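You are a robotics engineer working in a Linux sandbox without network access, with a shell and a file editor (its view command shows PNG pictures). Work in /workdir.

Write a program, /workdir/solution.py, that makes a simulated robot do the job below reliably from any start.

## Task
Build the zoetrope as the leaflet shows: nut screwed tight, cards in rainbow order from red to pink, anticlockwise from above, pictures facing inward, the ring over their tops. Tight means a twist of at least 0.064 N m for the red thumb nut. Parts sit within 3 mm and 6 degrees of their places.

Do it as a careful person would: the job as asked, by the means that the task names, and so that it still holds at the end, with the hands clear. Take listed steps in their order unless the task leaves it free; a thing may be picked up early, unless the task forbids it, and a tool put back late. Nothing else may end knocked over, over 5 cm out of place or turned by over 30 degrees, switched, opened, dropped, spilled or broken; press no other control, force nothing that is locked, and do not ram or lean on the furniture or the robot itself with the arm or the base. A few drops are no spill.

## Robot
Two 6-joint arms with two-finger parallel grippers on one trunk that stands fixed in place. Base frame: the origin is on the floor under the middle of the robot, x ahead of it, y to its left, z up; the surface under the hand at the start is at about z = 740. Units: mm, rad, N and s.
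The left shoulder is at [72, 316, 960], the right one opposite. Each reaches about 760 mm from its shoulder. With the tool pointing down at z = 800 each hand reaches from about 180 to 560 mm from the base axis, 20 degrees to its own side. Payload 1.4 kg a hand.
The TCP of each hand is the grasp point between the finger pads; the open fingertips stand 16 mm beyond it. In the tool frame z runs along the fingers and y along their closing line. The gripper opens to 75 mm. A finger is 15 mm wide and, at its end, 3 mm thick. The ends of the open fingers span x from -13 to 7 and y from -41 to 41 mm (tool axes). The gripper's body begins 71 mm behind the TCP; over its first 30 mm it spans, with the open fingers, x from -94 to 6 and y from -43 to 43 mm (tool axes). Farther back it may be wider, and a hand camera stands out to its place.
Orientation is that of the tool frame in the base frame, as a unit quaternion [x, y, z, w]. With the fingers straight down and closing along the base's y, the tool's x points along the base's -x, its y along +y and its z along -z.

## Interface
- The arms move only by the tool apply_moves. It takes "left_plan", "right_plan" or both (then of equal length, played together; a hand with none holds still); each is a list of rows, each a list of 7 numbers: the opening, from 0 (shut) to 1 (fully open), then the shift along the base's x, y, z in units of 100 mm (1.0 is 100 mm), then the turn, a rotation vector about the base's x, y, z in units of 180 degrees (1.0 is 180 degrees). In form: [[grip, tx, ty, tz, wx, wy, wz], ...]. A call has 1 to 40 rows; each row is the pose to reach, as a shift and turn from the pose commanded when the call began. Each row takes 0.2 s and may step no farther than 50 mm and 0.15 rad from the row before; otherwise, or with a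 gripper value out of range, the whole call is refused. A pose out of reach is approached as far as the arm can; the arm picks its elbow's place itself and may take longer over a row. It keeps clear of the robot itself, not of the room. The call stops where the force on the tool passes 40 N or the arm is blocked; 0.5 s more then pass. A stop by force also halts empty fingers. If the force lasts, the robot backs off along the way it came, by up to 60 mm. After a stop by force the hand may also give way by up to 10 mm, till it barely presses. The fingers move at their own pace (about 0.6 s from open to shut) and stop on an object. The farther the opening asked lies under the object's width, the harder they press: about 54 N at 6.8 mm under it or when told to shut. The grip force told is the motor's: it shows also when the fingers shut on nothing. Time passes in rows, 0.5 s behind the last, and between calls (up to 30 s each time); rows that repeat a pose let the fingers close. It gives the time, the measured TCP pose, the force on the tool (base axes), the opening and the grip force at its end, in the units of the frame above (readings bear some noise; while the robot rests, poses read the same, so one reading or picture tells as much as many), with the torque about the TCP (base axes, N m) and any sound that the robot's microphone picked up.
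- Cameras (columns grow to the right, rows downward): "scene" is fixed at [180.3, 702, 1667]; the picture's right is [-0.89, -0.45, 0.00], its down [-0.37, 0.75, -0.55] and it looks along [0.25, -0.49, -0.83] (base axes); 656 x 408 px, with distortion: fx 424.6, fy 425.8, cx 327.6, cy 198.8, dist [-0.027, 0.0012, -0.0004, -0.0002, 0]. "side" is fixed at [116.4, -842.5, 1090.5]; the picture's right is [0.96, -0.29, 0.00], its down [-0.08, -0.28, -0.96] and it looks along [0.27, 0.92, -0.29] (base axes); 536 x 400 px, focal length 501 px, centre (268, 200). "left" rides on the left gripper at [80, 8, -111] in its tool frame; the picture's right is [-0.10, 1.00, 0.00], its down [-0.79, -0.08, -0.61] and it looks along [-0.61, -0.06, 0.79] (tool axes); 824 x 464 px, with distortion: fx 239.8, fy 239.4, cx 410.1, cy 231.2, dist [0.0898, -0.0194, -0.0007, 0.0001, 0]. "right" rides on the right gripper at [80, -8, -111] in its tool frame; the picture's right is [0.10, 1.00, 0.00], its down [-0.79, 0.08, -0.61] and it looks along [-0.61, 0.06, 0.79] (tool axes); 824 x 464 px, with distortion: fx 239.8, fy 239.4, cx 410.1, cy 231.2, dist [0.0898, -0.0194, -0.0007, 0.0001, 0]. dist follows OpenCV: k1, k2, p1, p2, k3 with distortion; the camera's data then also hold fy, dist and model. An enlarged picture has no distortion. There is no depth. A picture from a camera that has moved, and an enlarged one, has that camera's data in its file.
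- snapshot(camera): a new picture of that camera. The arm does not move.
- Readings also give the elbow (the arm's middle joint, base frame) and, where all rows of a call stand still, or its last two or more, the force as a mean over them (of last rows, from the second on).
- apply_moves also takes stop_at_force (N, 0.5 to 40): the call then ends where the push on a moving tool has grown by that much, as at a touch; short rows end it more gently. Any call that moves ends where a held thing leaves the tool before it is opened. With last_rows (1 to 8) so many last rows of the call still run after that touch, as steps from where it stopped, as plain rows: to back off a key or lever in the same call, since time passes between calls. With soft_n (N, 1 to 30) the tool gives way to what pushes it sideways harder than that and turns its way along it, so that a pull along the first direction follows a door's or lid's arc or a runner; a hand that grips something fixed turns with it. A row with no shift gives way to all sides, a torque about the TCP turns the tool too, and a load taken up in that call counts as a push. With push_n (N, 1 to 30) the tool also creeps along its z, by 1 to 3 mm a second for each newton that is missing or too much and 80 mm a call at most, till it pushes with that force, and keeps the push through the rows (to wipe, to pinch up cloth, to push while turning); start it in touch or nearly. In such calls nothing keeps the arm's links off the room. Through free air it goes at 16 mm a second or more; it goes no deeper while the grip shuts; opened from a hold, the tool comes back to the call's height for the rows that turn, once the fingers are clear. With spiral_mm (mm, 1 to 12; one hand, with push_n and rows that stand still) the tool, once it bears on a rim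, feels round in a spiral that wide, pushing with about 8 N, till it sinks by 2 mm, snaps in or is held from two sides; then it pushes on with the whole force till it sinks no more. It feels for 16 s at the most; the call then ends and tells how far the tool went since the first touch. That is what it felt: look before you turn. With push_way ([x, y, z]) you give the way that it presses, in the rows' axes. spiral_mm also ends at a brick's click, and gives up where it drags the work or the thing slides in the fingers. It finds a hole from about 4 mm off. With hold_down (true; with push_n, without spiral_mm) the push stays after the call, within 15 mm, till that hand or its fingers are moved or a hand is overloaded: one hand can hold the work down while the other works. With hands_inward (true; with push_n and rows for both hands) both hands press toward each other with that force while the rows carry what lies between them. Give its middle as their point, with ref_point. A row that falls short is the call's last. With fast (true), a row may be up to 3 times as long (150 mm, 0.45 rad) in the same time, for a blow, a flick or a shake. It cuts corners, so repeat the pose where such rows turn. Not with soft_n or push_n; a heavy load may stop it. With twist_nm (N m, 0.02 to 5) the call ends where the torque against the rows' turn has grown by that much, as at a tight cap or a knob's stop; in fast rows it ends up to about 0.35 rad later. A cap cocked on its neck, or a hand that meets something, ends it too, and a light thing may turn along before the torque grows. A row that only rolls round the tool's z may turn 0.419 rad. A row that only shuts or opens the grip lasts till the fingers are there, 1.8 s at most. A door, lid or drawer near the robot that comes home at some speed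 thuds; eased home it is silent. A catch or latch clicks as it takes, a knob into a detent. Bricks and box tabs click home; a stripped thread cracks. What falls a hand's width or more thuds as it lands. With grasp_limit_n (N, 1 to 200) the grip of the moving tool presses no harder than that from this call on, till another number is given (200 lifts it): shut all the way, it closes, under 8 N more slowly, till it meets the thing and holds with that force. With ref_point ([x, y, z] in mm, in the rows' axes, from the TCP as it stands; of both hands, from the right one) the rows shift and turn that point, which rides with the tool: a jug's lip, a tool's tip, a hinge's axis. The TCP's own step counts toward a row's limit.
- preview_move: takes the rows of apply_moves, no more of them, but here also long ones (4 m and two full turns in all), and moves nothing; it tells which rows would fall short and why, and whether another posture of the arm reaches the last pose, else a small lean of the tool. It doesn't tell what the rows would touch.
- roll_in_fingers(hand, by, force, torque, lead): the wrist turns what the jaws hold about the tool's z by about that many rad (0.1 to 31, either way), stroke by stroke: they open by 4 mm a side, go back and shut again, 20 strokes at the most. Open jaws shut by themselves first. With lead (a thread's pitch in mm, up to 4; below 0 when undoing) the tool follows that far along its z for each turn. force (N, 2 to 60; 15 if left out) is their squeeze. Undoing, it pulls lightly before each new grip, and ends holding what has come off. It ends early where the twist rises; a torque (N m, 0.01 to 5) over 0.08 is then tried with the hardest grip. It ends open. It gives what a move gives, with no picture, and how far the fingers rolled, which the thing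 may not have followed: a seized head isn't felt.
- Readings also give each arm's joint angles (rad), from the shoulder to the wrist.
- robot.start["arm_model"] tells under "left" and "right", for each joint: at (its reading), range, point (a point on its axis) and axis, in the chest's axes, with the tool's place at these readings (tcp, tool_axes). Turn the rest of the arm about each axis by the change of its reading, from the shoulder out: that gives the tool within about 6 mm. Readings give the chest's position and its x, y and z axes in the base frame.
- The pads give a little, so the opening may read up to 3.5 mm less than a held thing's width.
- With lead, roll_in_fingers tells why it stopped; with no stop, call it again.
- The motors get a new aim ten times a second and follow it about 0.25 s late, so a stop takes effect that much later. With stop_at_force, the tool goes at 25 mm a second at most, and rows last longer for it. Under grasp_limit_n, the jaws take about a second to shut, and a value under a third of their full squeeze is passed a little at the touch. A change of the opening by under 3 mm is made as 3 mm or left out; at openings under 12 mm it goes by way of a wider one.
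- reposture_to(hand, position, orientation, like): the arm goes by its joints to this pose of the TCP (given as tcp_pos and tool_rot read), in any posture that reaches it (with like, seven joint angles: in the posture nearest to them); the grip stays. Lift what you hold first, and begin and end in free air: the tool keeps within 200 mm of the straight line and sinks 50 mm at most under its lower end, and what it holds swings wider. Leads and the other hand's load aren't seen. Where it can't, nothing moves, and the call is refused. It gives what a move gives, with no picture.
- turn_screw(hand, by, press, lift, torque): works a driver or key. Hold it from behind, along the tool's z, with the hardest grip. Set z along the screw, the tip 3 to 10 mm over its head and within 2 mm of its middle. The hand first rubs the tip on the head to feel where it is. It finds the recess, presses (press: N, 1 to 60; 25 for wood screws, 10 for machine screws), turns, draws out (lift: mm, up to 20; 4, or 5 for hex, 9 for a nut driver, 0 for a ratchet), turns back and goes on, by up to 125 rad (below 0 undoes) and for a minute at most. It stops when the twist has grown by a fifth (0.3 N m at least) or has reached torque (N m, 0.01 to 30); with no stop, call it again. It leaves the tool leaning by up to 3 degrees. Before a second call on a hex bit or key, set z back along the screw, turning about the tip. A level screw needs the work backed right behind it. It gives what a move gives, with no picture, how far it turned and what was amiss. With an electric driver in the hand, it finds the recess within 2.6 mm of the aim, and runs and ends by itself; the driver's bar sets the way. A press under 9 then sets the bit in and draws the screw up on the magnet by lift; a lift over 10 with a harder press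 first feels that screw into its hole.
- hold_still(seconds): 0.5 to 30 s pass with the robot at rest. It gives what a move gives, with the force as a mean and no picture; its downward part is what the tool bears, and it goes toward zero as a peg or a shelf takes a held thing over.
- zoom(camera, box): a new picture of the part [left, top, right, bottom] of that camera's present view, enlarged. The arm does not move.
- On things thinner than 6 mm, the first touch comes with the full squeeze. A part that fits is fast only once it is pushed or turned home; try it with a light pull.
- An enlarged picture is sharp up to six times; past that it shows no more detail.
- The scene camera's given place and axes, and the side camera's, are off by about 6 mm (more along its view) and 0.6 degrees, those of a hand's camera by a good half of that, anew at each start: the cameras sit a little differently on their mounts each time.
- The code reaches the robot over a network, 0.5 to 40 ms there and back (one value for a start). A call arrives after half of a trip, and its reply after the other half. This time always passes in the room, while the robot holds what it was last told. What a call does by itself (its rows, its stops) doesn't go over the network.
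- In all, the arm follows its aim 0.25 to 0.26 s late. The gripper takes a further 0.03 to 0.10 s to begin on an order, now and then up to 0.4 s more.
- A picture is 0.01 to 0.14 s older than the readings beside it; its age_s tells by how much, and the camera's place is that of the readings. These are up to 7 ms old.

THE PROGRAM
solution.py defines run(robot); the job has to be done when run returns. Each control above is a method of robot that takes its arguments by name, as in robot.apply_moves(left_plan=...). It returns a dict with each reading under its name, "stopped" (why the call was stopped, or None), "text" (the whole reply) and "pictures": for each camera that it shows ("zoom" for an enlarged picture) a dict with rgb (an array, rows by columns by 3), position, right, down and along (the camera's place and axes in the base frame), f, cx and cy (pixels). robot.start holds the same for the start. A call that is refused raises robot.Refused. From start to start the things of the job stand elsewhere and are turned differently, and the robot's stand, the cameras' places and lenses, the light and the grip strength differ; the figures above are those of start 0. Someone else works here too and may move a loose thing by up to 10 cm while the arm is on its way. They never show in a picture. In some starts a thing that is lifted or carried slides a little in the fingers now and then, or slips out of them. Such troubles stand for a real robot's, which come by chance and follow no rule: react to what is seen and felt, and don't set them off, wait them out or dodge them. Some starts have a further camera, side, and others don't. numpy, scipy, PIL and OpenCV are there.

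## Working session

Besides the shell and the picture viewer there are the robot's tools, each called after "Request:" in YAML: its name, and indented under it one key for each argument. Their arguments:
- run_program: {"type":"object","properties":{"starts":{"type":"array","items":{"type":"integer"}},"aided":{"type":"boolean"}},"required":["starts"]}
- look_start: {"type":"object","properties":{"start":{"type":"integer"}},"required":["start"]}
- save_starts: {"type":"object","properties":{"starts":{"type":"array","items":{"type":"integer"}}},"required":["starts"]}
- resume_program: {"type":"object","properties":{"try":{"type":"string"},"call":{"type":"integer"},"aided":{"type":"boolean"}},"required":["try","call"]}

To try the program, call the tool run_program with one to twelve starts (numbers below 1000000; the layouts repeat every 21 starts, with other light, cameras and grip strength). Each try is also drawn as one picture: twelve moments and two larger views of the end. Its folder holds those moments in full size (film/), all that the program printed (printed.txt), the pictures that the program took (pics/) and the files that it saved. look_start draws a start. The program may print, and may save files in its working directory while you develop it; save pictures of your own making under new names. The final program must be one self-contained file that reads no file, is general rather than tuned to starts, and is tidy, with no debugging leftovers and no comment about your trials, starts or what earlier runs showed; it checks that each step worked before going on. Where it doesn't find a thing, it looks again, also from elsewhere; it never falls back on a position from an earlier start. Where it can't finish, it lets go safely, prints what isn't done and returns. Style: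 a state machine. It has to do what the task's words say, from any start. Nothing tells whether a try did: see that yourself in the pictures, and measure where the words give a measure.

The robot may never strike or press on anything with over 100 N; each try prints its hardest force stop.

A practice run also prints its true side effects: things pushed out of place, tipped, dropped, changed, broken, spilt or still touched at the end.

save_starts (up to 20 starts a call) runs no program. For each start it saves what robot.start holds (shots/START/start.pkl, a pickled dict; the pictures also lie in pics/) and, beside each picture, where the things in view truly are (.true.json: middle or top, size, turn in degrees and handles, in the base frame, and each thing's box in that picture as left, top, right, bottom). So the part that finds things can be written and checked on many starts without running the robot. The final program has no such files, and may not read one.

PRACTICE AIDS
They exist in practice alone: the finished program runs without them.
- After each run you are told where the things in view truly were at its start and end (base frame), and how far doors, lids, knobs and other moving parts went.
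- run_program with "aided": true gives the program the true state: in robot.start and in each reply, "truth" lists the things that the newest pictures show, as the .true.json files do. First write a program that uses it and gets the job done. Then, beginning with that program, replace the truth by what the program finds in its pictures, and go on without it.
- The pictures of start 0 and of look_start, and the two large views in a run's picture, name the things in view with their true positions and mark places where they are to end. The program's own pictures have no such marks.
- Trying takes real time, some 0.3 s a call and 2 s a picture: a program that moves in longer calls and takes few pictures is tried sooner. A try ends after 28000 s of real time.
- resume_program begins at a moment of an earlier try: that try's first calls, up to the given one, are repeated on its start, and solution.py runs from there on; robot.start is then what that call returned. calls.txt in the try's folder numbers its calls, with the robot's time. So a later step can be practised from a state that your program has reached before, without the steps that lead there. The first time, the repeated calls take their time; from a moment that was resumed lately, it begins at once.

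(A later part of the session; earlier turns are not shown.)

```bash
cd /workdir && cat src/55_hands.py
```

```text
# ---------------------------------------------------------------- taking, setting down and dragging

ALL_TILTS = (0, 10, 20, 30, 38, 44, 52, 60)
SWIVELS = (0, 20, -20, 40, -40, 60, -60, 80, -80, 100, -100)
# Radius and height of the far edge by which a part is dragged, the part's weight, and the table's friction.
DRAG_EDGES = {"collar": (10.4, 11.7, 0.4), "nut": (13.0, 13.5, 0.2), "turntable": (15.6, 39.6, 3.5)}
FRICTION = 0.35
# For pushing a rack: the opening, and how far the TCP is from the rack's middle line and over the table.
PUSH_SPAN, PUSH_BEHIND, PUSH_HEIGHT = 66, RACK_SIZE[1] / 2 + 15.5, 22.0
PUSH_TILTS = (20, 30, 37, 10)
# Where the fingertips come down: how far behind the rack, and how far from its middle. The best comes first.
PUSH_STARTS = list(itertools.product((8, 5, 2), (0, 10, -10, 18, -18)))


def pinch(point, facing, tilt):
    """The tool pose whose pads close on an upright line, with the fingertips down at a point of it."""
    rotation = tool_axes(facing, tilt)
    middle = rotation @ (PAD_X, 0, TIP - 6)
    lowest = (FINGERTIPS @ rotation.T)[:, 2].min()
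    return frame(point - np.array([middle[0], middle[1], lowest]), rotation)


def pinches(arm, thing, pose, tilts):
    """Tool poses that take a thing standing at a pose, the plainest first."""
    point, bearing = carry(pose, thing.kind.floor * UP), arm.bearing(pose[:3, 3])
    if thing.colour:
        return [pinch(point, heading(pose[:3, 0]) + back, tilt * DEG) for tilt in tilts for back in (0, math.pi)]
    options = [(bearing + swivel * DEG, tilt * DEG) for tilt, swivel in
               sorted(itertools.product(tilts, SWIVELS), key=lambda option: option[0] + abs(option[1]) / 5)]
    if thing.name == "ring":
        return [pinch(carry(upright(*point, facing), (-5.5, side * 69, 0)), facing, tilt)
                for facing, tilt in options for side in (-1, 1)]
    return [pinch(point, facing, tilt) for facing, tilt in options]


def backed(tool, thing):
    """A tool pose round a thing, drawn back along the fingers until they are well over it."""
    return tool @ frame(-max(28.0, thing.kind.height - thing.kind.floor + 16) / -tool[2, 2] * UP)


def span(thing):
    """The opening with which the fingers go round a thing."""
    return thing.kind.width + 18


def grips(arm, thing):
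    return max(1.2, thing.kind.width - 5) < arm.opening < thing.kind.width + 3


class Grasp:
    """A way for an arm to take a thing. `hold` is the thing's pose in the tool.

    A card that is too far for an upright hand is tipped toward the arm by `lean`. Beyond
    the play in its slot the rack rocks with it, and the card then sticks in the slot.
    """

    def __init__(self, arm, thing, hold, lean=0.0):
        self.arm, self.thing, self.hold, self.lean = arm, thing, hold, lean
        self.opening = span(thing) + 24 * math.tan(lean)

    def stations(self, pose):
        """The tool's poses over a thing that stands at a pose, round it, shut on it, and lifted with it."""
        toward, play = np.sign(carry(inverse(pose), self.arm.base)[1]), min(self.lean, RACK_PLAY)
        held = (level(pose) @ tipped((0, toward * RACK_SIZE[1] / 2, -RACK_FLOOR), toward * (play - self.lean))
                @ tipped(7 * UP, -toward * play))
        shut, middle = held @ inverse(self.hold), (self.thing.kind.floor + 10) * UP
        round_it = shifted(shut, carry(pose, middle) - carry(held, middle))
        return backed(round_it, self.thing), round_it, shut, shifted(shut, 25 * held[:3, 2])

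    @property
    def slipped(self):
        """Whether the thing has slid or turned far from this hold."""
        step = difference(*(hold @ frame((self.thing.kind.floor + 6) * UP) for hold in (self.hold, self.arm.hold)))
        return np.linalg.norm(step[:3]) > 10 or np.linalg.norm(step[3:]) > 12 * DEG

    def hauling(self, goal):
        """The tool's poses as it draws what the thing stands on to a pose, and takes the lean out on the way."""
        handle, base = self.thing, self.thing.group[0]
        shares = np.linspace(0, 1, 10 + int(apart(base.place, goal[:3, 3]) / 4))
        return [raised(Grasp(self.arm, handle, self.hold, (1 - share) * self.lean).stations(
            blend(base.pose, goal, share) @ inverse(base.pose) @ handle.pose)[2], 2) for share in shares]


class Push:
    """A way to push a rack toward a place, round a bend, with the open fingertips."""

    def __init__(self, place, bend, tilt=0.0, play=0.0, aside=0.0):
        self.place, self.bend, self.tilt, self.play, self.aside = place, bend, tilt, play, aside

    def course(self, pose):
        """The rack's poses on its way from a pose. It always moves across its length."""
        length = carry(inverse(pose @ upright(0, 0, 0, self.bend / 2)), self.place)[1]
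        return [pose @ upright(0, 0, 0, share * self.bend / 2) @ upright(0, share * length, 0, share * self.bend / 2)
                for share in np.linspace(0, 1, 3 + int(abs(length) / 4))]

    def stations(self, pose):
        """The tool's poses over its start, at it, along the course, and clear of the rack."""
        course, way = self.course(pose), np.sign(carry(inverse(pose), self.place)[1])
        touch = frame((self.aside, -way * PUSH_BEHIND, PUSH_HEIGHT), tool_axes(way * math.pi / 2, self.tilt))
        back = shifted(touch, (0, -way * self.play, 0))
        return [raised(pose @ back, 30), pose @ back, *(rack @ touch for rack in course), raised(course[-1] @ back, 30)]


class Hands(Bench):
    """What the hands do with the things."""

    # -- choosing

    def workable(self, arm, poses, opening, obstacles):
        """Whether the hand reaches these poses and is clear of everything. An empty hand plans with more to spare."""
        reach, roll, headroom, gap = (2, 1 * DEG, -3, 1) if arm.load else (9, 6 * DEG, 2, 5)
        solids, joints = hand_solids(round(opening)), None
        if any(self.headroom(solids, pose) < headroom for pose in poses):
            return False
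        for pose in poses:
            outward = (pose[:3, 3] - arm.base) * (1, 1, 0) / arm.distance(pose[:3, 3])
            joints = arm.solve(shifted(pose, reach * outward), joints)
            if joints is None or abs(joints[5]) > arm.limits[5, 1] - roll:
                return False
        return all(self.gap(solids, pose, obstacles) > gap for pose in poses)

    def grasps(self, arm, thing, pose, tilts, obstacles, leans=(0,)):
        """The workable ways to take a thing that stands at a pose, each with the least lean that it needs."""
        if arm.distance(pose[:3, 3]) < 740 + thing.kind.inner:
            for tool in pinches(arm, thing, pose, tilts):
                for lean in leans:
                    grasp = Grasp(arm, thing, inverse(tool) @ pose, lean * DEG)
                    if self.workable(arm, grasp.stations(pose), grasp.opening, obstacles):
                        yield grasp
                        break

    def setting(self, arm, thing, hold, place, lift, obstacles):
        """A pose at a place in which the arm can set a thing down from a height, or None."""
        facing = heading(-inverse(hold)[:3, 0])
        for swivel in SWIVELS:
            pose = upright(*place, arm.bearing(place) + swivel * DEG - facing)
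            tool = pose @ inverse(hold)
            if self.workable(arm, (raised(tool, lift), tool), span(thing), obstacles):
                return pose
        return None

    def distinct_grasps(self, arms, thing, pose, tilts, obstacles):
        """Of the grasps that hold a round thing alike, the plainest."""
        for arm in arms:
            known = []
            for grasp in self.grasps(arm, thing, pose, tilts, obstacles):
                key = np.r_[grasp.hold[:3, 2], grasp.hold[1, 3] / 100]
                if all(np.linalg.norm(key - other) > 0.05 for other in known):
                    known.append(key)
                    yield grasp

    def reaching(self, grasps, place, lift, obstacles):
        """The first of the grasps with which the thing can be set down at a place, or None."""
        return next((grasp for grasp in grasps
                     if self.setting(grasp.arm, grasp.thing, grasp.hold, place, lift, obstacles) is not None), None)

    @staticmethod
    def elbow_room(thing, place, obstacles):
        """How far a round thing at a place is from the obstacles."""
        return np.linalg.norm(obstacles[:, :2] - place[:2], axis=1).min() - thing.kind.outer

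    # -- taking and setting down

    def close_on(self, grasp, squeeze=200):
        """Goes to a thing, looks until it is right over it and shuts the fingers on it. Returns the pose that would lift it."""
        arm, thing = grasp.arm, grasp.thing
        self.travel(arm, grasp.stations(thing.pose)[0], grasp.opening + 8)
        for _ in range(3):
            arm.way_out, round_it, shut, lifted = grasp.stations(self.sight(arm, thing))
            miss = apart(arm.pose[:3, 3], arm.way_out[:3, 3])
            arm.grip = grasp.opening + 8 * (miss > 5)
            arm.steer(arm.way_out)
            if miss < 5:
                break
        arm.steer(round_it)
        if arm.held_up > 6:
            raise Trouble(f"the fingers came down on something at the {thing.label}")
        arm.settle(round_it)
        if math.dist(round_it[:3, 3], shut[:3, 3]) > 1:
            arm.steer(shut, 4.0)
            arm.set_grip(0, grasp_limit_n=15)
        arm.set_grip(0, grasp_limit_n=squeeze)
        self.check_width(arm, thing)
        return lifted

    @staticmethod
    def check_width(arm, thing):
        if not grips(arm, thing):
            raise Trouble(f"the {thing.label} is not between the fingers")

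    def pick(self, grasp):
        arm, thing = grasp.arm, grasp.thing
        arm.way_out = self.close_on(grasp)
        thing.leave()
        arm.load, arm.hold = thing, grasp.hold
        if not thing.colour:
            arm.hold = inverse(arm.pose) @ upright(*thing.place, heading(-arm.pose[:3, 0]))
            arm.hold[1, 3] = grasp.hold[1, 3]
        arm.steer(arm.way_out, 4.0)
        self.check_width(arm, thing)
        if not thing.colour:
            self.look_at_load(arm)

    @staticmethod
    def release(arm):
        """Opens the fingers and draws them back."""
        thing, arm.load = arm.load, None
        thing.move_to(level(arm.pose @ arm.hold))
        arm.way_out = backed(arm.pose, thing)
        arm.set_grip(span(thing) - 4)
        arm.back_out()

    def set_down(self, arm, place):
        """Stands the load on the table and keeps hold of it."""
        thing = arm.load
        pose = self.setting(arm, thing, arm.hold, place, 20, self.obstacles())
        if pose is None:
            raise Trouble(f"the {thing.label} cannot be set down")
        self.travel(arm, raised(pose, 20) @ inverse(arm.hold))
        with contextlib.suppress(Trouble):
            self.look_at_load(arm)
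        arm.way_out = arm.aimed
        arm.steer(raised(pose, -2) @ inverse(arm.hold), 5.0)

    def put(self, arm, place):
        thing = arm.load
        self.set_down(arm, place)
        self.release(arm)
        thing.move_to(thing.resting)
        if not thing.colour:
            self.follow(arm, thing)

    def regrip(self, grasp, place):
        """Stands a held card on the table between the loosened fingers, and takes it as was meant."""
        arm = grasp.arm
        self.set_down(arm, place)
        for _ in range(2):
            tool = level(arm.pose @ arm.hold, TABLE) @ inverse(grasp.hold)
            arm.set_grip(8)
            arm.steer(tool, 4.0)
            arm.set_grip(0)
            arm.hold, arm.way_out = grasp.hold, raised(tool, 20)
            with contextlib.suppress(Trouble):
                self.look_at_load(arm, REGRIPPED)
        arm.back_out()

    # -- dragging

    def hook(self, arm, thing, shift, obstacles):
        """The tool's pose, from the thing's place, for dragging it with a finger's back on its far edge, or None."""
        radius, height, _ = DRAG_EDGES[thing.name]
        edge = thing.resting[:3, 3] - radius * shift / np.linalg.norm(shift) + height * UP
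        shares = np.linspace(0, 1, 2 + int(np.linalg.norm(shift) / 15))
        if all(self.elbow_room(thing, thing.place + share * shift, obstacles) > 6 for share in shares[1:]):
            for tilt, roll in itertools.product((50, 55, 60), (90, -90)):
                rotation = tool_axes(heading(-shift), tilt * DEG, roll * DEG)
                tool = frame(edge - rotation @ (-3.5, -4.4 * np.sign(rotation[2, 1]), TIP - 9), rotation)
                poses = [shifted(tool, share * shift) for share in shares]
                if self.workable(arm, poses + [raised(poses[0], 22), raised(poses[-1], 22)], 4, obstacles):
                    return shifted(tool, -thing.resting[:3, 3])
        return None

    def drag(self, arm, thing, hook, shift):
        """Draws a thing over the table toward the arm."""
        self.travel(arm, raised(shifted(hook, thing.place), 22), 0)
        self.confirm(arm, thing)
        tool, arm.way_out = shifted(hook, thing.place), arm.aimed
        arm.steer(raised(tool, 3))
        arm.settle(raised(tool, 1.5))
        path = arm.following(shifted(tool, share * shift) for share in np.linspace(0, 1, 2 + int(np.linalg.norm(shift) / 4)))
        weight, ramp = DRAG_EDGES[thing.name][2], np.linspace(0.25, 1, 4)
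        press = 1.5 + 0.6 * weight
        force = FRICTION * (weight + press) * shift / np.linalg.norm(shift) - press * UP
        arm.way_out = raised(shifted(tool, shift), 22)
        arm.play([arm.pressing(path[0], share * force) for share in ramp] + [arm.pressing(j, force) for j in path]
                 + [arm.pressing(path[-1], share * force) for share in ramp[::-1]] + path[-1:])
        arm.back_out()
        thing.move_to(shifted(thing.pose, shift))
        self.follow(arm, thing, 12.0)

    # -- hauling and pushing

    def can_haul(self, grasp, goal, obstacles):
        poses = grasp.hauling(goal)
        return self.workable(grasp.arm, poses[::-4] + [backed(poses[-1], grasp.thing)], span(grasp.thing), obstacles)

    def haul(self, grasp, goal):
        """Slides a rack or the stand to a pose by something that stands on it."""
        arm, handle = grasp.arm, grasp.thing
        self.close_on(grasp)
        poses = grasp.hauling(goal)
        try:
            arm.play(arm.following(poses))
            arm.steer(poses[-1], 2.0)
        finally:
            handle.move_to(level(arm.pose @ grasp.hold, handle.place[2]))
            arm.way_out = backed(arm.pose, handle)
        arm.set_grip(span(handle))
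        arm.back_out()

    def pushes(self, arm, pose, home, obstacles, starts):
        """The workable ways to push a rack from a pose toward its home, first those that also turn it back."""
        place, most = home[:3, 3], apart(pose[:3, 3], home[:3, 3]) / RACK_SIZE[0]
        yaw = np.clip(wrap(heading(home[:3, 0]) - heading(pose[:3, 0])), -most, most)
        misses = {bend: apart(Push(place, bend).course(pose)[-1][:3, 3], place) for bend in (yaw, yaw / 2, 0.0)}
        for start, bend, tilt in itertools.product(starts, misses, PUSH_TILTS):
            push = Push(place, bend, tilt * DEG, *start)
            poses = push.stations(pose)
            if misses[bend] <= max(25, misses[0.0]) and self.workable(arm, poses[:1] + poses[1:-2:8] + poses[-2:],
                                                                      PUSH_SPAN, obstacles):
                yield push

    def push(self, arm, rack, push):
        self.travel(arm, push.stations(rack.pose)[0], PUSH_SPAN)
        self.confirm(arm, rack)
        arm.way_out, start, *course, clear = push.stations(rack.pose)
        arm.steer(arm.way_out)
        arm.steer(start)
        if arm.held_up > 6:
            raise Trouble("the fingers came down on something at the rack")
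        arm.play(arm.following([blend(start, course[0], 0.5)] + course + course[-1:]))
        rack.move_to(push.course(rack.pose)[-3])
        arm.way_out = clear
        arm.back_out()
        self.follow(arm, rack, 12.0)
```

```bash
cd /workdir && cat src/58_workshop.py
```

```text
# ---------------------------------------------------------------- the stack, and bringing parts to it

# Heights over the table at which the parts come to rest on the spindle, in the order of their mounting.
SPINDLE_SEATS = (40.0, 52.0, 92.0, 104.5)
TURNTABLE_SEAT, UPPER_COLLAR_SEAT, NUT_SEAT = SPINDLE_SEATS[1:]
CARD_TOP = TURNTABLE_SEAT + DISC_TOP - SLOT_DEPTH + CARD_SIZE[2]
RING_SEAT = 128.7
MOUNTING_TILTS = {"collar": (0, 10, 20, 30), "turntable": (20, 30), "nut": (0,), "ring": (0, 10)}
CARD_TILTS, PULLING_LEANS, HAULING_LEANS = (0, 12, 24), (0, 3), range(0, 40, 4)
DRUM = lathe((72, 70), (72, CARD_TOP))
# How far from its place a rack may be left.
RACK_LEEWAY = 36
CARD_ORDER = ("blue", "teal", "green", "yellow", "purple", "pink", "red", "orange")
CARD_DIP = 8 * DEG
# How far from its base an arm can mount a part, and draw a card, at best.
MOUNTING_REACH, CARD_REACH = {"collar": 650, "turntable": 650, "nut": 445, "ring": 535}, 585
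# How far from an arm's base the stack may stand for it to put the cards in.
SERVING_REACH = 470


def card_tool(mouth, hold, along, across, height, dip):
    """The tool pose that has a card's corner on the camera's side at a place in a slot, and lowest by `dip`."""
    corner = math.copysign(CARD_SIZE[0] / 2, hold[0, 0])
    place = (corner - math.copysign(1, corner) * along, across, height)
    return mouth @ frame(place, turn((0, math.copysign(dip, corner), 0))) @ frame((-corner, 0, 0)) @ inverse(hold)


class Workshop(Hands):
    """Knows what has been built, and gets each further part into a hand that can mount it."""

    site, first_slot = None, 0

    def part(self, name):
        return self.named(name)[0]

    @property
    def stack(self):
        return self.part("stand").group if self.room is not None else []

    @property
    def anchor(self):
        """The part of the stack that is best seen."""
        if not self.waiting_cards():
            return self.part("nut")
        return self.part("turntable" if self.part("turntable") in self.stack else "stand")

    def axis(self, height):
        """The point of the spindle at a height over the table."""
        return carry(self.part("stand").pose, height * UP)

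    def loose(self, *names):
        """The parts of these kinds that are still to be mounted: one in hand first, then the nearest."""
        return sorted((thing for thing in self.things if thing.name in names and thing not in self.stack),
                      key=lambda thing: (not self.holder(thing), apart(thing.place, self.axis(0))))

    def waiting_cards(self):
        return sorted(self.loose("card"), key=lambda card: CARD_ORDER.index(card.colour))

    def look_at_stack(self, arm):
        self.confirm(arm, self.anchor)

    # -- the round parts

    def choose_site(self):
        """A place for the stand that both arms reach and that few things are near."""
        left, right = self.arms
        racks = np.vstack([rack.surface + (left.base - rack.place) * max(0, 1 - reach / left.distance(rack.place))
                           for rack in self.named("rack") for reach in (510, 999)])
        parts = self.loose(*MOUNTING_TILTS)

        def cost(place):
            room = np.linalg.norm(racks[:, :2] - place[:2], axis=1).min()
            gaps = [apart(place, thing.place) - thing.kind.outer for thing in parts]
            return (3 * max(0, left.distance(place) - 420) + 50 * max(0, left.distance(place) - MOUNTING_REACH["nut"] + 10)
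                    + 2 * max(0, right.distance(place) - 500) + 10 * max(0, 105 - room) + max(0, 150 - room)
                    + sum(60 * (gap < 80) + 25 * (gap < 120) for gap in gaps) + 0.2 * left.distance(place))

        self.site = min((place for place in self.places(70, 2) if 370 < place[0] < 530 and -40 < place[1] < 220), key=cost)

    def outlook(self, thing):
        """Obstacles round a part at the time when it is mounted, those apart from the stack, and the stack's place."""
        stand, beside = self.part("stand"), self.obstacles([thing, *self.stack])
        middle = self.site if self.off_site() else stand.place
        shapes = [stand.kind.surface]
        if thing.name != "turntable" and not (len(self.stack) == 1 and thing is self.loose("collar")[0]):
            shapes.append(KINDS["turntable"].surface + TURNTABLE_SEAT * UP)
        if thing.name == "ring":
            shapes.append(DRUM)
        return np.vstack([beside, np.vstack(shapes) + middle]), beside, middle

    def off_site(self):
        """Whether the stand is away from its site and can still be carried there."""
        return len(self.stack) <= 2 and (self.site is None or apart(self.part("stand").place, self.site) > 12)

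    def mounting(self, thing, pose):
        """A grasp that mounts a part which lies at a pose, or None."""
        around, beside, middle = self.outlook(thing)
        if self.elbow_room(thing, pose[:3, 3], around) < 10:
            return None
        seat, lift = (RING_SEAT, 29) if thing.name == "ring" else (UPPER_COLLAR_SEAT, 36)
        arms = [arm for arm in self.nearest_arms(pose[:3, 3]) if arm.distance(middle) < MOUNTING_REACH[thing.name]]
        grasps = self.distinct_grasps(arms, thing, pose, MOUNTING_TILTS[thing.name], around)
        return self.reaching(grasps, middle + seat * UP, lift, beside)

    def prepare(self, thing):
        """Brings a part to where it can be taken for mounting, and returns the grasp for that."""
        for _ in range(5):
            grasp = self.mounting(thing, thing.resting)
            if grasp:
                return grasp
            self.bring(thing)
        raise Trouble(f"the {thing.label} cannot be made ready")

    def fetch(self, thing):
        """Gets a part firmly into a hand for mounting, and returns that arm."""
        self.set_aside(thing if self.holder(thing) and self.holder(thing).firm else None)
        if not self.holder(thing):
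            self.pick(self.prepare(thing))
        return self.holder(thing)

    def takings(self, thing, pose):
        """All ways to take a part that lies at a pose."""
        return self.distinct_grasps(self.nearest_arms(pose[:3, 3]), thing, pose, ALL_TILTS, self.obstacles(thing.group))

    def free_places(self, thing, obstacles):
        """Places where a part can lie, the nearest first."""
        return sorted((place for place in self.places(max(CARD_SIZE[2] if thing.colour else thing.kind.outer, 30) + 5)
                       if self.elbow_room(thing, place, obstacles) > 25), key=lambda place: apart(place, thing.place))

    def bring(self, thing):
        """Carries a part to a place from which it can be mounted, else nearer to one."""
        grasps, around = list(self.takings(thing, thing.resting)), self.obstacles([thing])
        if not grasps:
            return self.draw_near(thing)
        places = [place for place in self.free_places(thing, np.vstack([around, self.outlook(thing)[0]]))
                  if apart(place, thing.place) > 15]

        def suits(place):
            outward = (place - self.nearest_arms(place)[0].base) * (0.03, 0.03, 0)
            return self.mounting(thing, frame(place + outward)) and self.mounting(thing, frame(place))

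        def remoteness(place):
            return max(arm.distance(place) for arm in self.arms)

        halfway = sorted((place for place in places if remoteness(place) < remoteness(thing.place) - 30), key=remoteness)
        for place in itertools.chain(filter(suits, places), halfway):
            grasp = self.reaching(grasps, place, 20, around)
            if grasp:
                self.pick(grasp)
                return self.put(grasp.arm, place)
        raise Trouble(f"there is no better place for the {thing.label}")

    def draw_near(self, thing):
        """Drags a part by the shortest way to where a hand can take it."""
        arm, around = self.nearest_arms(thing.place)[0], self.obstacles([thing])
        for length, aside in itertools.product(range(30, 150, 15) if thing.name in DRAG_EDGES else (), (0, 20, -20, 40, -40)):
            shift = turn((0, 0, arm.bearing(thing.place) + aside * DEG)) @ (-length, 0, 0)
            hook = self.hook(arm, thing, shift, around)
            if hook is not None and any(self.takings(thing, shifted(thing.resting, 0.7 * shift))):
                return self.drag(arm, thing, hook, shift)
        raise Trouble(f"the {thing.label} is out of reach")

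    def room_for_load(self, arm, *holds):
        """The nearest free place at which a hand can set its load down with each of these holds."""
        around = self.obstacles()
        for place in self.free_places(arm.load, around):
            if all(self.setting(arm, arm.load, hold, place, 20, around) is not None for hold in holds):
                return place
        raise Trouble(f"there is no room to set the {arm.load.label} down")

    def set_aside(self, keep=None):
        """Sets down whatever a hand holds but `keep`."""
        for arm in self.arms:
            if arm.load and arm.load is not keep:
                self.put(arm, self.room_for_load(arm, arm.hold))

    # -- the cards

    def slot_of(self, card):
        """The mouth of the slot that a card belongs in, in the turntable's frame."""
        return slot_pose(self.first_slot + list(RAINBOW).index(card.colour))

    def mouth(self, card, spin=0.0):
        """The same in the room, with the turntable turned on by an angle."""
        return self.part("turntable").pose @ upright(0, 0, 0, spin) @ self.slot_of(card)

    def card_grasps(self, card):
        """The ways to draw a card out of its slot, the upright ones first."""
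        return sorted(self.grasps(self.nearest_arms(card.place)[0], card, level(card.pose), CARD_TILTS,
                                  self.obstacles([card]), (0,) if card in self.stack else PULLING_LEANS),
                      key=lambda grasp: grasp.lean)

    def serving(self, grasps, spin=0.0):
        """The first of the grasps that brings its card into its slot, or None."""
        beside = self.obstacles(self.stack)
        for grasp in grasps:
            mouth = self.mouth(grasp.thing, spin)
            poses = [card_tool(mouth, grasp.hold, 2.5, across, 20, CARD_DIP) for across in (-25, 0)]
            home = card_tool(mouth, grasp.hold, 0, 0, -SLOT_DEPTH, 0)
            if self.workable(grasp.arm, poses + [home, home @ frame(-20 * UP)], 14, beside):
                return grasp
        return None

    def served_in_a_row(self, choices, spin):
        """How many of the next cards, each with its choice of grasps, go in with the turntable turned by an angle."""
        return len(list(itertools.takewhile(lambda grasps: self.serving(grasps, spin), choices)))

    # -- racks that are too far

    def rack_goals(self, arm, rack, home):
        """Poses in which a rack's cards can be drawn and from which it can be pushed home, the nearest first."""
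        cards = [card for card in self.waiting_cards() if card in rack.group]
        now, later = self.obstacles(rack.group), np.vstack([self.obstacles([rack] + self.named("card")), DRUM + self.axis(0)])
        toward = np.sign(carry(inverse(home), arm.base)[1])
        outward = (rack.place - arm.base) * (8, 8, 0) / arm.distance(rack.place)
        options = itertools.product(range(-40, 41, 10), range(-24, 200, 6), (0, 7, -7, 14, -14, 21, -21))
        for along, across, yaw in sorted(options, key=lambda o: o[0] ** 2 / 50 + abs(o[1]) + abs(o[2])):
            goal = home @ upright(0, 0, 0, yaw * DEG) @ frame((along, toward * across, 0))
            poses = [shifted(goal, outward) @ inverse(rack.pose) @ card.pose for card in cards]
            if (all(arm.distance(pose[:3, 3]) < CARD_REACH for pose in poses)
                    and all(self.gap(rack.kind.solids, blend(rack.pose, goal, share), now) > 8
                            for share in np.linspace(1, 0.2, 5))
                    and all(any(self.grasps(arm, card, pose, CARD_TILTS, now if card is cards[0] else later,
                                            PULLING_LEANS[-1:])) for card, pose in zip(cards, poses))
                    and (math.hypot(along, across) < RACK_LEEWAY - 3
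                         or any(self.pushes(arm, goal, home, later, PUSH_STARTS[:1])))):
                yield goal

    def draw_rack(self, rack, home):
        """Hauls a rack by the card that has to lean least, to where all its cards can be drawn. Tells whether it could."""
        arm, around = self.nearest_arms(rack.place)[0], self.obstacles(rack.group)
        handles = sorted((grasp for card in rack.group[1:]
                          for grasp in self.grasps(arm, card, card.pose, CARD_TILTS, around, HAULING_LEANS)),
                         key=lambda grasp: grasp.lean + apart(grasp.thing.place, rack.place) / 1000)
        for goal in self.rack_goals(arm, rack, home) if handles else ():
            for grasp in handles:
                if self.can_haul(grasp, goal, around):
                    self.haul(grasp, goal)
                    self.confirm(arm, rack)
                    return True
        return False

    def make_room(self, rack):
        """Hauls the stack away from a rack, by the turntable's hub."""
        stand, turntable, arm = self.part("stand"), self.part("turntable"), self.nearest_arms(rack.place)[0]
        around = self.obstacles([thing for thing in self.stack if not thing.colour])
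        grasps = list(self.grasps(arm, turntable, turntable.resting, (0, 10), around))
        places = [place for place in self.places(70, 2) if arm.distance(place) < SERVING_REACH
                  and apart(place, stand.place) < 120 and apart(place, rack.place) > apart(stand.place, rack.place) + 15
                  and all(self.elbow_room(turntable, place + share * (stand.place - place), around) > 50 - 60 * share
                          for share in (0, 0.3, 0.6))]
        for place, grasp in itertools.product(sorted(places, key=lambda place: -apart(place, rack.place)), grasps):
            goal = upright(*place, heading(stand.pose[:3, 0]))
            if self.can_haul(grasp, goal, around):
                self.haul(grasp, goal)
                return self.look_at_stack(arm)
        raise Trouble("a rack cannot be brought within reach")
```

```bash
cd /workdir && cat dev/lite.py dev/main.py dev/rec.py; echo ------; cat tmp/h11.py; echo -----; cat tmp/h18.py; nproc; ls runs | tail -30
```

```text
"""light replay: pictures on demand"""
import sys,re; sys.path.insert(0,'/workdir/dev')
from off import *
import off
class Run:
    def __init__(s,name):
        s.name=name; s.d='/workdir/runs/'+name
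        s.st,s.log=pickle.load(open(s.d+'/calls.pkl','rb')); s.trace=open(s.d+'/trace.txt').read()
        files=[f for f in sorted(glob.glob(s.d+'/pics/*.png'),key=lambda f:int(os.path.basename(f).split('_')[0])) if not os.path.basename(f).startswith('000_')]
        ns=[i+1 for i,l in enumerate(s.log) if l[0] in('zoom','snapshot')]
        s.cks=sorted(int(f[-8:-4]) for f in glob.glob(s.d+'/ck_*.pkl'))
        first=int(re.search(r'\[(?:call )?(\d+)',s.trace)[1]); s.n0=0
        if s.cks and s.cks[-1]>len(s.log): s.n0=int(open(s.d+'/n0').read())
        s.files=dict(zip([n+s.n0 for n in ns],files[len(files)-len(ns):]))
    def job(s,n):
        ck=max(c for c in s.cks if c<n)
        return thaw(open(s.d+'/ck_%04d.pkl'%ck,'rb').read(),Fake(s.st))
    def pic(s,n,job):
        name,kw,rep=s.log[n-1-s.n0]; arm=[a for a in job.shop.arms if a.name==kw['camera']][0]
        arm.read(next(l[2] for l in s.log[n-1-s.n0::-1] if l[0]=='apply_moves' and kw['camera']+'_plan' in l[1]))
        data=dict(rep['pictures']['zoom' if name=='zoom' else kw['camera']]); data['rgb']=cv2.imread(s.files[n])[...,::-1]
        return arm.placed(data)
    def calls(s,pattern): return [int(x) for x in re.findall(r'\[(\d+)\] '+pattern,s.trace)]
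COL='(?:red|orange|yellow|green|teal|blue|purple|pink)'

# ---- development driver
import time as _time, sys as _sys
STOP_AT=None; EXPERIMENT=None
def _instrument(robot):
    fi=Fit.__init__
    def fit(s,picture,guess,outlines,spread,reach,*a,**k):
        fi(s,picture,guess,outlines,spread,reach,*a,**k)
        who=_sys._getframe(1).f_code.co_name
        if who in('fit_card','fitted'): return
        if who=='<genexpr>': who='look_at_load'
        if who in('fit_slots',): return print('   [%d] fit slots share %.2f at'%(robot.n,s.share),s.pose[:3,3],'yaw %.1f'%(heading(s.pose[:3,0])/DEG))
        print('   [%d] fit %s %s step'%(robot.n,who,getattr(outlines,'__qualname__','').split('_')[0]),s.step[:3],s.step[3:]/DEG,'share %.2f'%s.share,'at',s.pose[:3,3])
    Fit.__init__=fit
    fc=fit_card
    def card(picture,c,guesses,*a):
        r=fc(picture,c,guesses,*a); pose,share,guess=r.pose,r.share,guesses[0]; d=difference(np.eye(4),inverse(guess@frame(a[2]))@pose@frame(a[2]))
        print('   [%d] fit %s %s step'%(robot.n,_sys._getframe(1).f_code.co_name,c.colour),d[:3],d[3:]/DEG,'share %.2f'%share)
        return r
    globals()['fit_card']=card
    def d(x):
        if isinstance(x,(bool,np.bool_,str)): return str(x)
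        if isinstance(x,Thing): return x.label
        if isinstance(x,Arm): return x.name
        if isinstance(x,Push): return 'bend%.0f tilt%.0f play%.0f aside%.0f'%(x.bend/DEG,x.tilt/DEG,x.play,x.aside)
        if isinstance(x,Grasp): return '%s %s tilt%.0f lean%.0f'%(x.arm.name,x.thing.label,math.acos(min(1,-x.hold[2,2]))/DEG,x.lean/DEG)
        if isinstance(x,np.ndarray) and x.shape==(4,4): return 'tilt%.0f'%(math.acos(min(1,-x[2,2]))/DEG) if x[2,2]<0 else 'pose'
        return str(np.round(x,2)) if x is not None and np.size(x)<7 else str(x) if x is None else ''
    def trace(cls,name,head=True):
        f=getattr(cls,name)
        def g(s,*a,**k):
            if head: print(' [%d t=%.0f] %s('%(robot.n,robot.t,name)+', '.join(d(x) for x in a)+')')
            r=f(s,*a,**k)
            arm=getattr(s,'arm',None)
            if isinstance(r,(bool,np.bool_,float)) or name in('touch_down','ring_miss','card_corners','hover'):
                print('  [%d] %s ->'%(robot.n,name),d(r if not isinstance(r,np.ndarray) else r.ravel()),'lag',difference(arm.aimed,arm.pose)[:3] if arm else '')
            return r
        setattr(cls,name,g)
    for n in('regrip','pick','put','drag','find_again','bring','haul','push'): trace(Workshop,n)
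    for n in('hover','aim_card','spin_by'): trace(Job,n)
    for n in('lift_card','let_down','take_in','nut_height','stroke','enter_slot','ring_miss','thread_holds','touch_down','card_corners'): trace(Job,n,False)
    def state(name):
        f=getattr(Job,name)
        def g(s):
            t=_time.process_time()
            try: r=f(s)
            except Trouble:
                print('!! TROUBLE at call',robot.n); raise
            except ValueError:
                import traceback
                print('!! VALUEERROR at call',robot.n,traceback.format_exc()); raise
            s.state=r; checkpoint(robot,s,'next: %s (cpu %.0f)'%(r,_time.process_time()-t))
            if name=='survey':
                for x in s.shop.things: print('   ',x.label,x.place)
            return 'done' if r==STOP_AT else r
        setattr(Job,name,g)
    for n in 'survey recover find_part check_part place_stand mount_collar mount_turntable start_nut reach_nut tighten_nut take_card regrip_card seat_card insert_card spin_turntable haul_rack return_rack fit_ring lift_ring'.split(): state(n)
def run(robot):
    robot=Recorder(robot,CHECKPOINT[0] if CHECKPOINT else 0)
    _instrument(robot)
    job=thaw(CHECKPOINT[1],robot) if CHECKPOINT else Job(robot)
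    try:
        job.run()
        if EXPERIMENT: EXPERIMENT(job,robot)
    except Exception:
        import traceback
        tb=traceback.format_exc(); print(' '+tb); _bi.print('CRASH', ' | '.join(l.strip() for l in tb.split('\n')[-5:] if l.strip(' ~^'))[:300])
    finally: robot.dump()


# ---- development recorder
import pickle as _pk, base64 as _b64, zlib as _zl, io as _io
np.set_printoptions(precision=2, suppress=True, linewidth=170)
import builtins as _bi
_TR=[]
def print(*a,loud=False,**k):
    line=' '.join(str(x) for x in a)
    if not _TR: _TR.append(open('trace.txt','w'))
    _TR[0].write(line+'\n'); _TR[0].flush()
    if loud or not line.startswith((' ','==','!!')): _bi.print(line[:170])
class Recorder:
    def __init__(s,robot,n=0):
        s._r=robot; s.start=robot.start; s.Refused=robot.Refused; s.log=[]; s.n=n; s.truth=[]; s.t=0; s.note(robot.start)
    def note(s,r):
        if r.get('truth'): s.truth=r['truth']
    def __getattr__(s,name):
        if name.startswith('__'): raise AttributeError(name)
        f=getattr(s._r,name)
        def call(**kw):
            r=f(**kw); s.n+=1; s.note(r)
            if r.get('stopped'):
                print('   [call %d] STOPPED'%s.n,r['stopped'])
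                pass
            extra=[l for l in r.get('text','').split('\n') if name not in('zoom','snapshot') and not l.startswith(('left_','right_','t:','chest','stopped in row','stops so far','left joints allow','right joints allow'))]
            if extra: print('   [call %d %s]'%(s.n,name),' / '.join(extra)[:400])
            s.log.append((name,kw,{k:(v if k!='pictures' else {c:{a:b for a,b in p.items() if a!='rgb'} for c,p in v.items()}) for k,v in r.items()}))
            if 't' in r: s.t=r['t']
            return r
        return call
    def dump(s):
        _pk.dump(({k:v for k,v in s.start.items()},s.log),open('calls.pkl','wb'))
def _classes():
    return {k:v for k,v in globals().items() if isinstance(v,type)}
def freeze(obj):
    """plain-data copy of the program's objects"""
    memo={}; C={v:k for k,v in _classes().items()}
    def go(o):
        if isinstance(o,Recorder): return ('#robot',)
        if isinstance(o,Kind): return ('#kind',[k for k,v in KINDS.items() if v is o][0])
        if type(o) in C:
            if id(o) in memo: return ('#ref',id(o))
            memo[id(o)]=1
            return ('#obj',id(o),C[type(o)],{k:go(v) for k,v in o.__dict__.items() if k not in('image','reply','blind','screens') and not callable(v)})
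        if isinstance(o,(list,tuple,set)): return ('#seq',type(o).__name__,[go(v) for v in o])
        if isinstance(o,collections.Counter): return ('#val',o)
        if isinstance(o,dict): return ('#dict',[(go(k),go(v)) for k,v in o.items()])
        return ('#val',o)
    return _pk.dumps(go(obj))
def thaw(blob,robot):
    memo={}; C=_classes()
    def go(t):
        if t[0]=='#robot': return robot
        if t[0]=='#kind': return KINDS[t[1]]
        if t[0]=='#ref': return memo[t[1]]
        if t[0]=='#obj':
            o=memo[t[1]]=C[t[2]].__new__(C[t[2]])
            for k,v in t[3].items(): setattr(o,k,go(v))
            if t[2]=='Arm' and 'inward' not in t[3]: o.note_pitch(); o.limits[2,0]=0.06
            if t[2]=='Arm' and 'firm' not in t[3]: o.firm=True
            return o
        if t[0]=='#seq': return {'list':list,'tuple':tuple,'set':set}[t[1]](go(v) for v in t[2])
        if t[0]=='#dict': return {go(k):go(v) for k,v in t[1]}
        return t[1]
    return go(_pk.loads(blob))
def checkpoint(robot,obj,label):
    open('ck_%04d.pkl'%robot.n,'wb').write(freeze(obj)); print('== checkpoint %d t=%.0f %s'%(robot.n,robot.t,label))
CHECKPOINT=None
STRICT=False
------
"""collect all held-card looks"""
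import sys; sys.path.insert(0,'/workdir/dev')
from lite import *
import os
os.makedirs('/workdir/tmp/held',exist_ok=True)
for d in sorted(glob.glob('/workdir/runs/04[8-9]_*')+glob.glob('/workdir/runs/05*')):
    name=os.path.basename(d)
    if name.startswith('049') or os.path.exists('/workdir/tmp/held/%s.pkl'%name): continue
    R=Run(name); cards=[]; cur=None
    for l in R.trace.split('\n'):
        m=re.search(r'\[(\d+) t=\d+\] pick\(left (\w+) card tilt(\d+) lean(\d+)',l)
        if m: cur=dict(run=name,colour=m[2],tilt=int(m[3]),lean=int(m[4]),calls=[],steps=[]); cards.append(cur)
        m=re.search(r'\[(\d+)\] fit look_at_load (\w+) step \[(.*?)\] \[(.*?)\] share ([\d.]+)',l)
        if m and cur and m[2]==cur['colour']:
            cur['calls'].append(int(m[1])); cur['steps'].append([float(x) for x in (m[3]+' '+m[4]).split()])
    cards=[c for c in cards if c['calls']]
    for c in cards:
        job=R.job(c['calls'][0]); arm=job.shop.arms[0]
        c['hold0']=arm.hold.copy(); c['looks']=[]
        for n in c['calls']:
            name_,kw,rep=R.log[n-1-R.n0]
            data=dict(rep['pictures']['zoom']); data.pop('rgb',None)
            c['looks'].append((n,R.files[n]))
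    pickle.dump(cards,open('/workdir/tmp/held/%s.pkl'%name,'wb')); print(name,len(cards))
-----
import sys; sys.path.insert(0,'/workdir/tmp')
from hl import *
old=pickle.load(open('/workdir/tmp/held_old.pkl','rb')); P=frame(71*UP)
def rel(h0,h): d=difference(np.eye(4),inverse(h0@P)@h@P); return np.array([d[0],d[2],d[4]/DEG])
res=[]
for i,c in enumerate(old):
    job,arm,ps=looks(c); hold=c['hold0']; card=arm.load; rows=[]
    for n,p in zip(c['calls'],ps):
        card.move_to(p.tool@hold); p.screened_by(job.shop.things,card)
        fit=fit_card(p,card,[pinched(p,hold)],*IN_FINGERS,71*UP); hold=inverse(p.tool)@fit.pose; rows.append(hold)
    N=np.array([rel(c['hold0'],h) for h in rows]); O=np.array([rel(c['hold0'],h) for h in c['holds']]); res.append((c,rows,N,O))
    if np.abs(N-O).max()>1.3 or np.ptp(N,axis=0).max()>1.3 or np.abs(N[:,2]).max()>1.3:
        f=lambda A:' | '.join('%5.1f %5.1f %5.1f'%tuple(a) for a in A)
        print(i,c['run'],c['colour'],c['tilt'],c['calls'][0]); print('   old',f(O)); print('   new',f(N))
pickle.dump(res,open('/workdir/tmp/held_new.pkl','wb'))
A=np.array([r[2][-1] for r in res]); print(np.percentile(A,[0,5,50,95,100],axis=0))
2
046_start35
046_start36
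046_start37
046_start40
046_start46
047_start22
047_start24
047_start26
047_start28
047_start57
047_start58
048_start27
048_start42
048_start50
048_start51
048_start65
048_start80
049_start27
050_start48
050_start49
050_start54
050_start67
050_start80
050_start95
051_start101
051_start116
051_start70
051_start86
051_start88
051_start96
```

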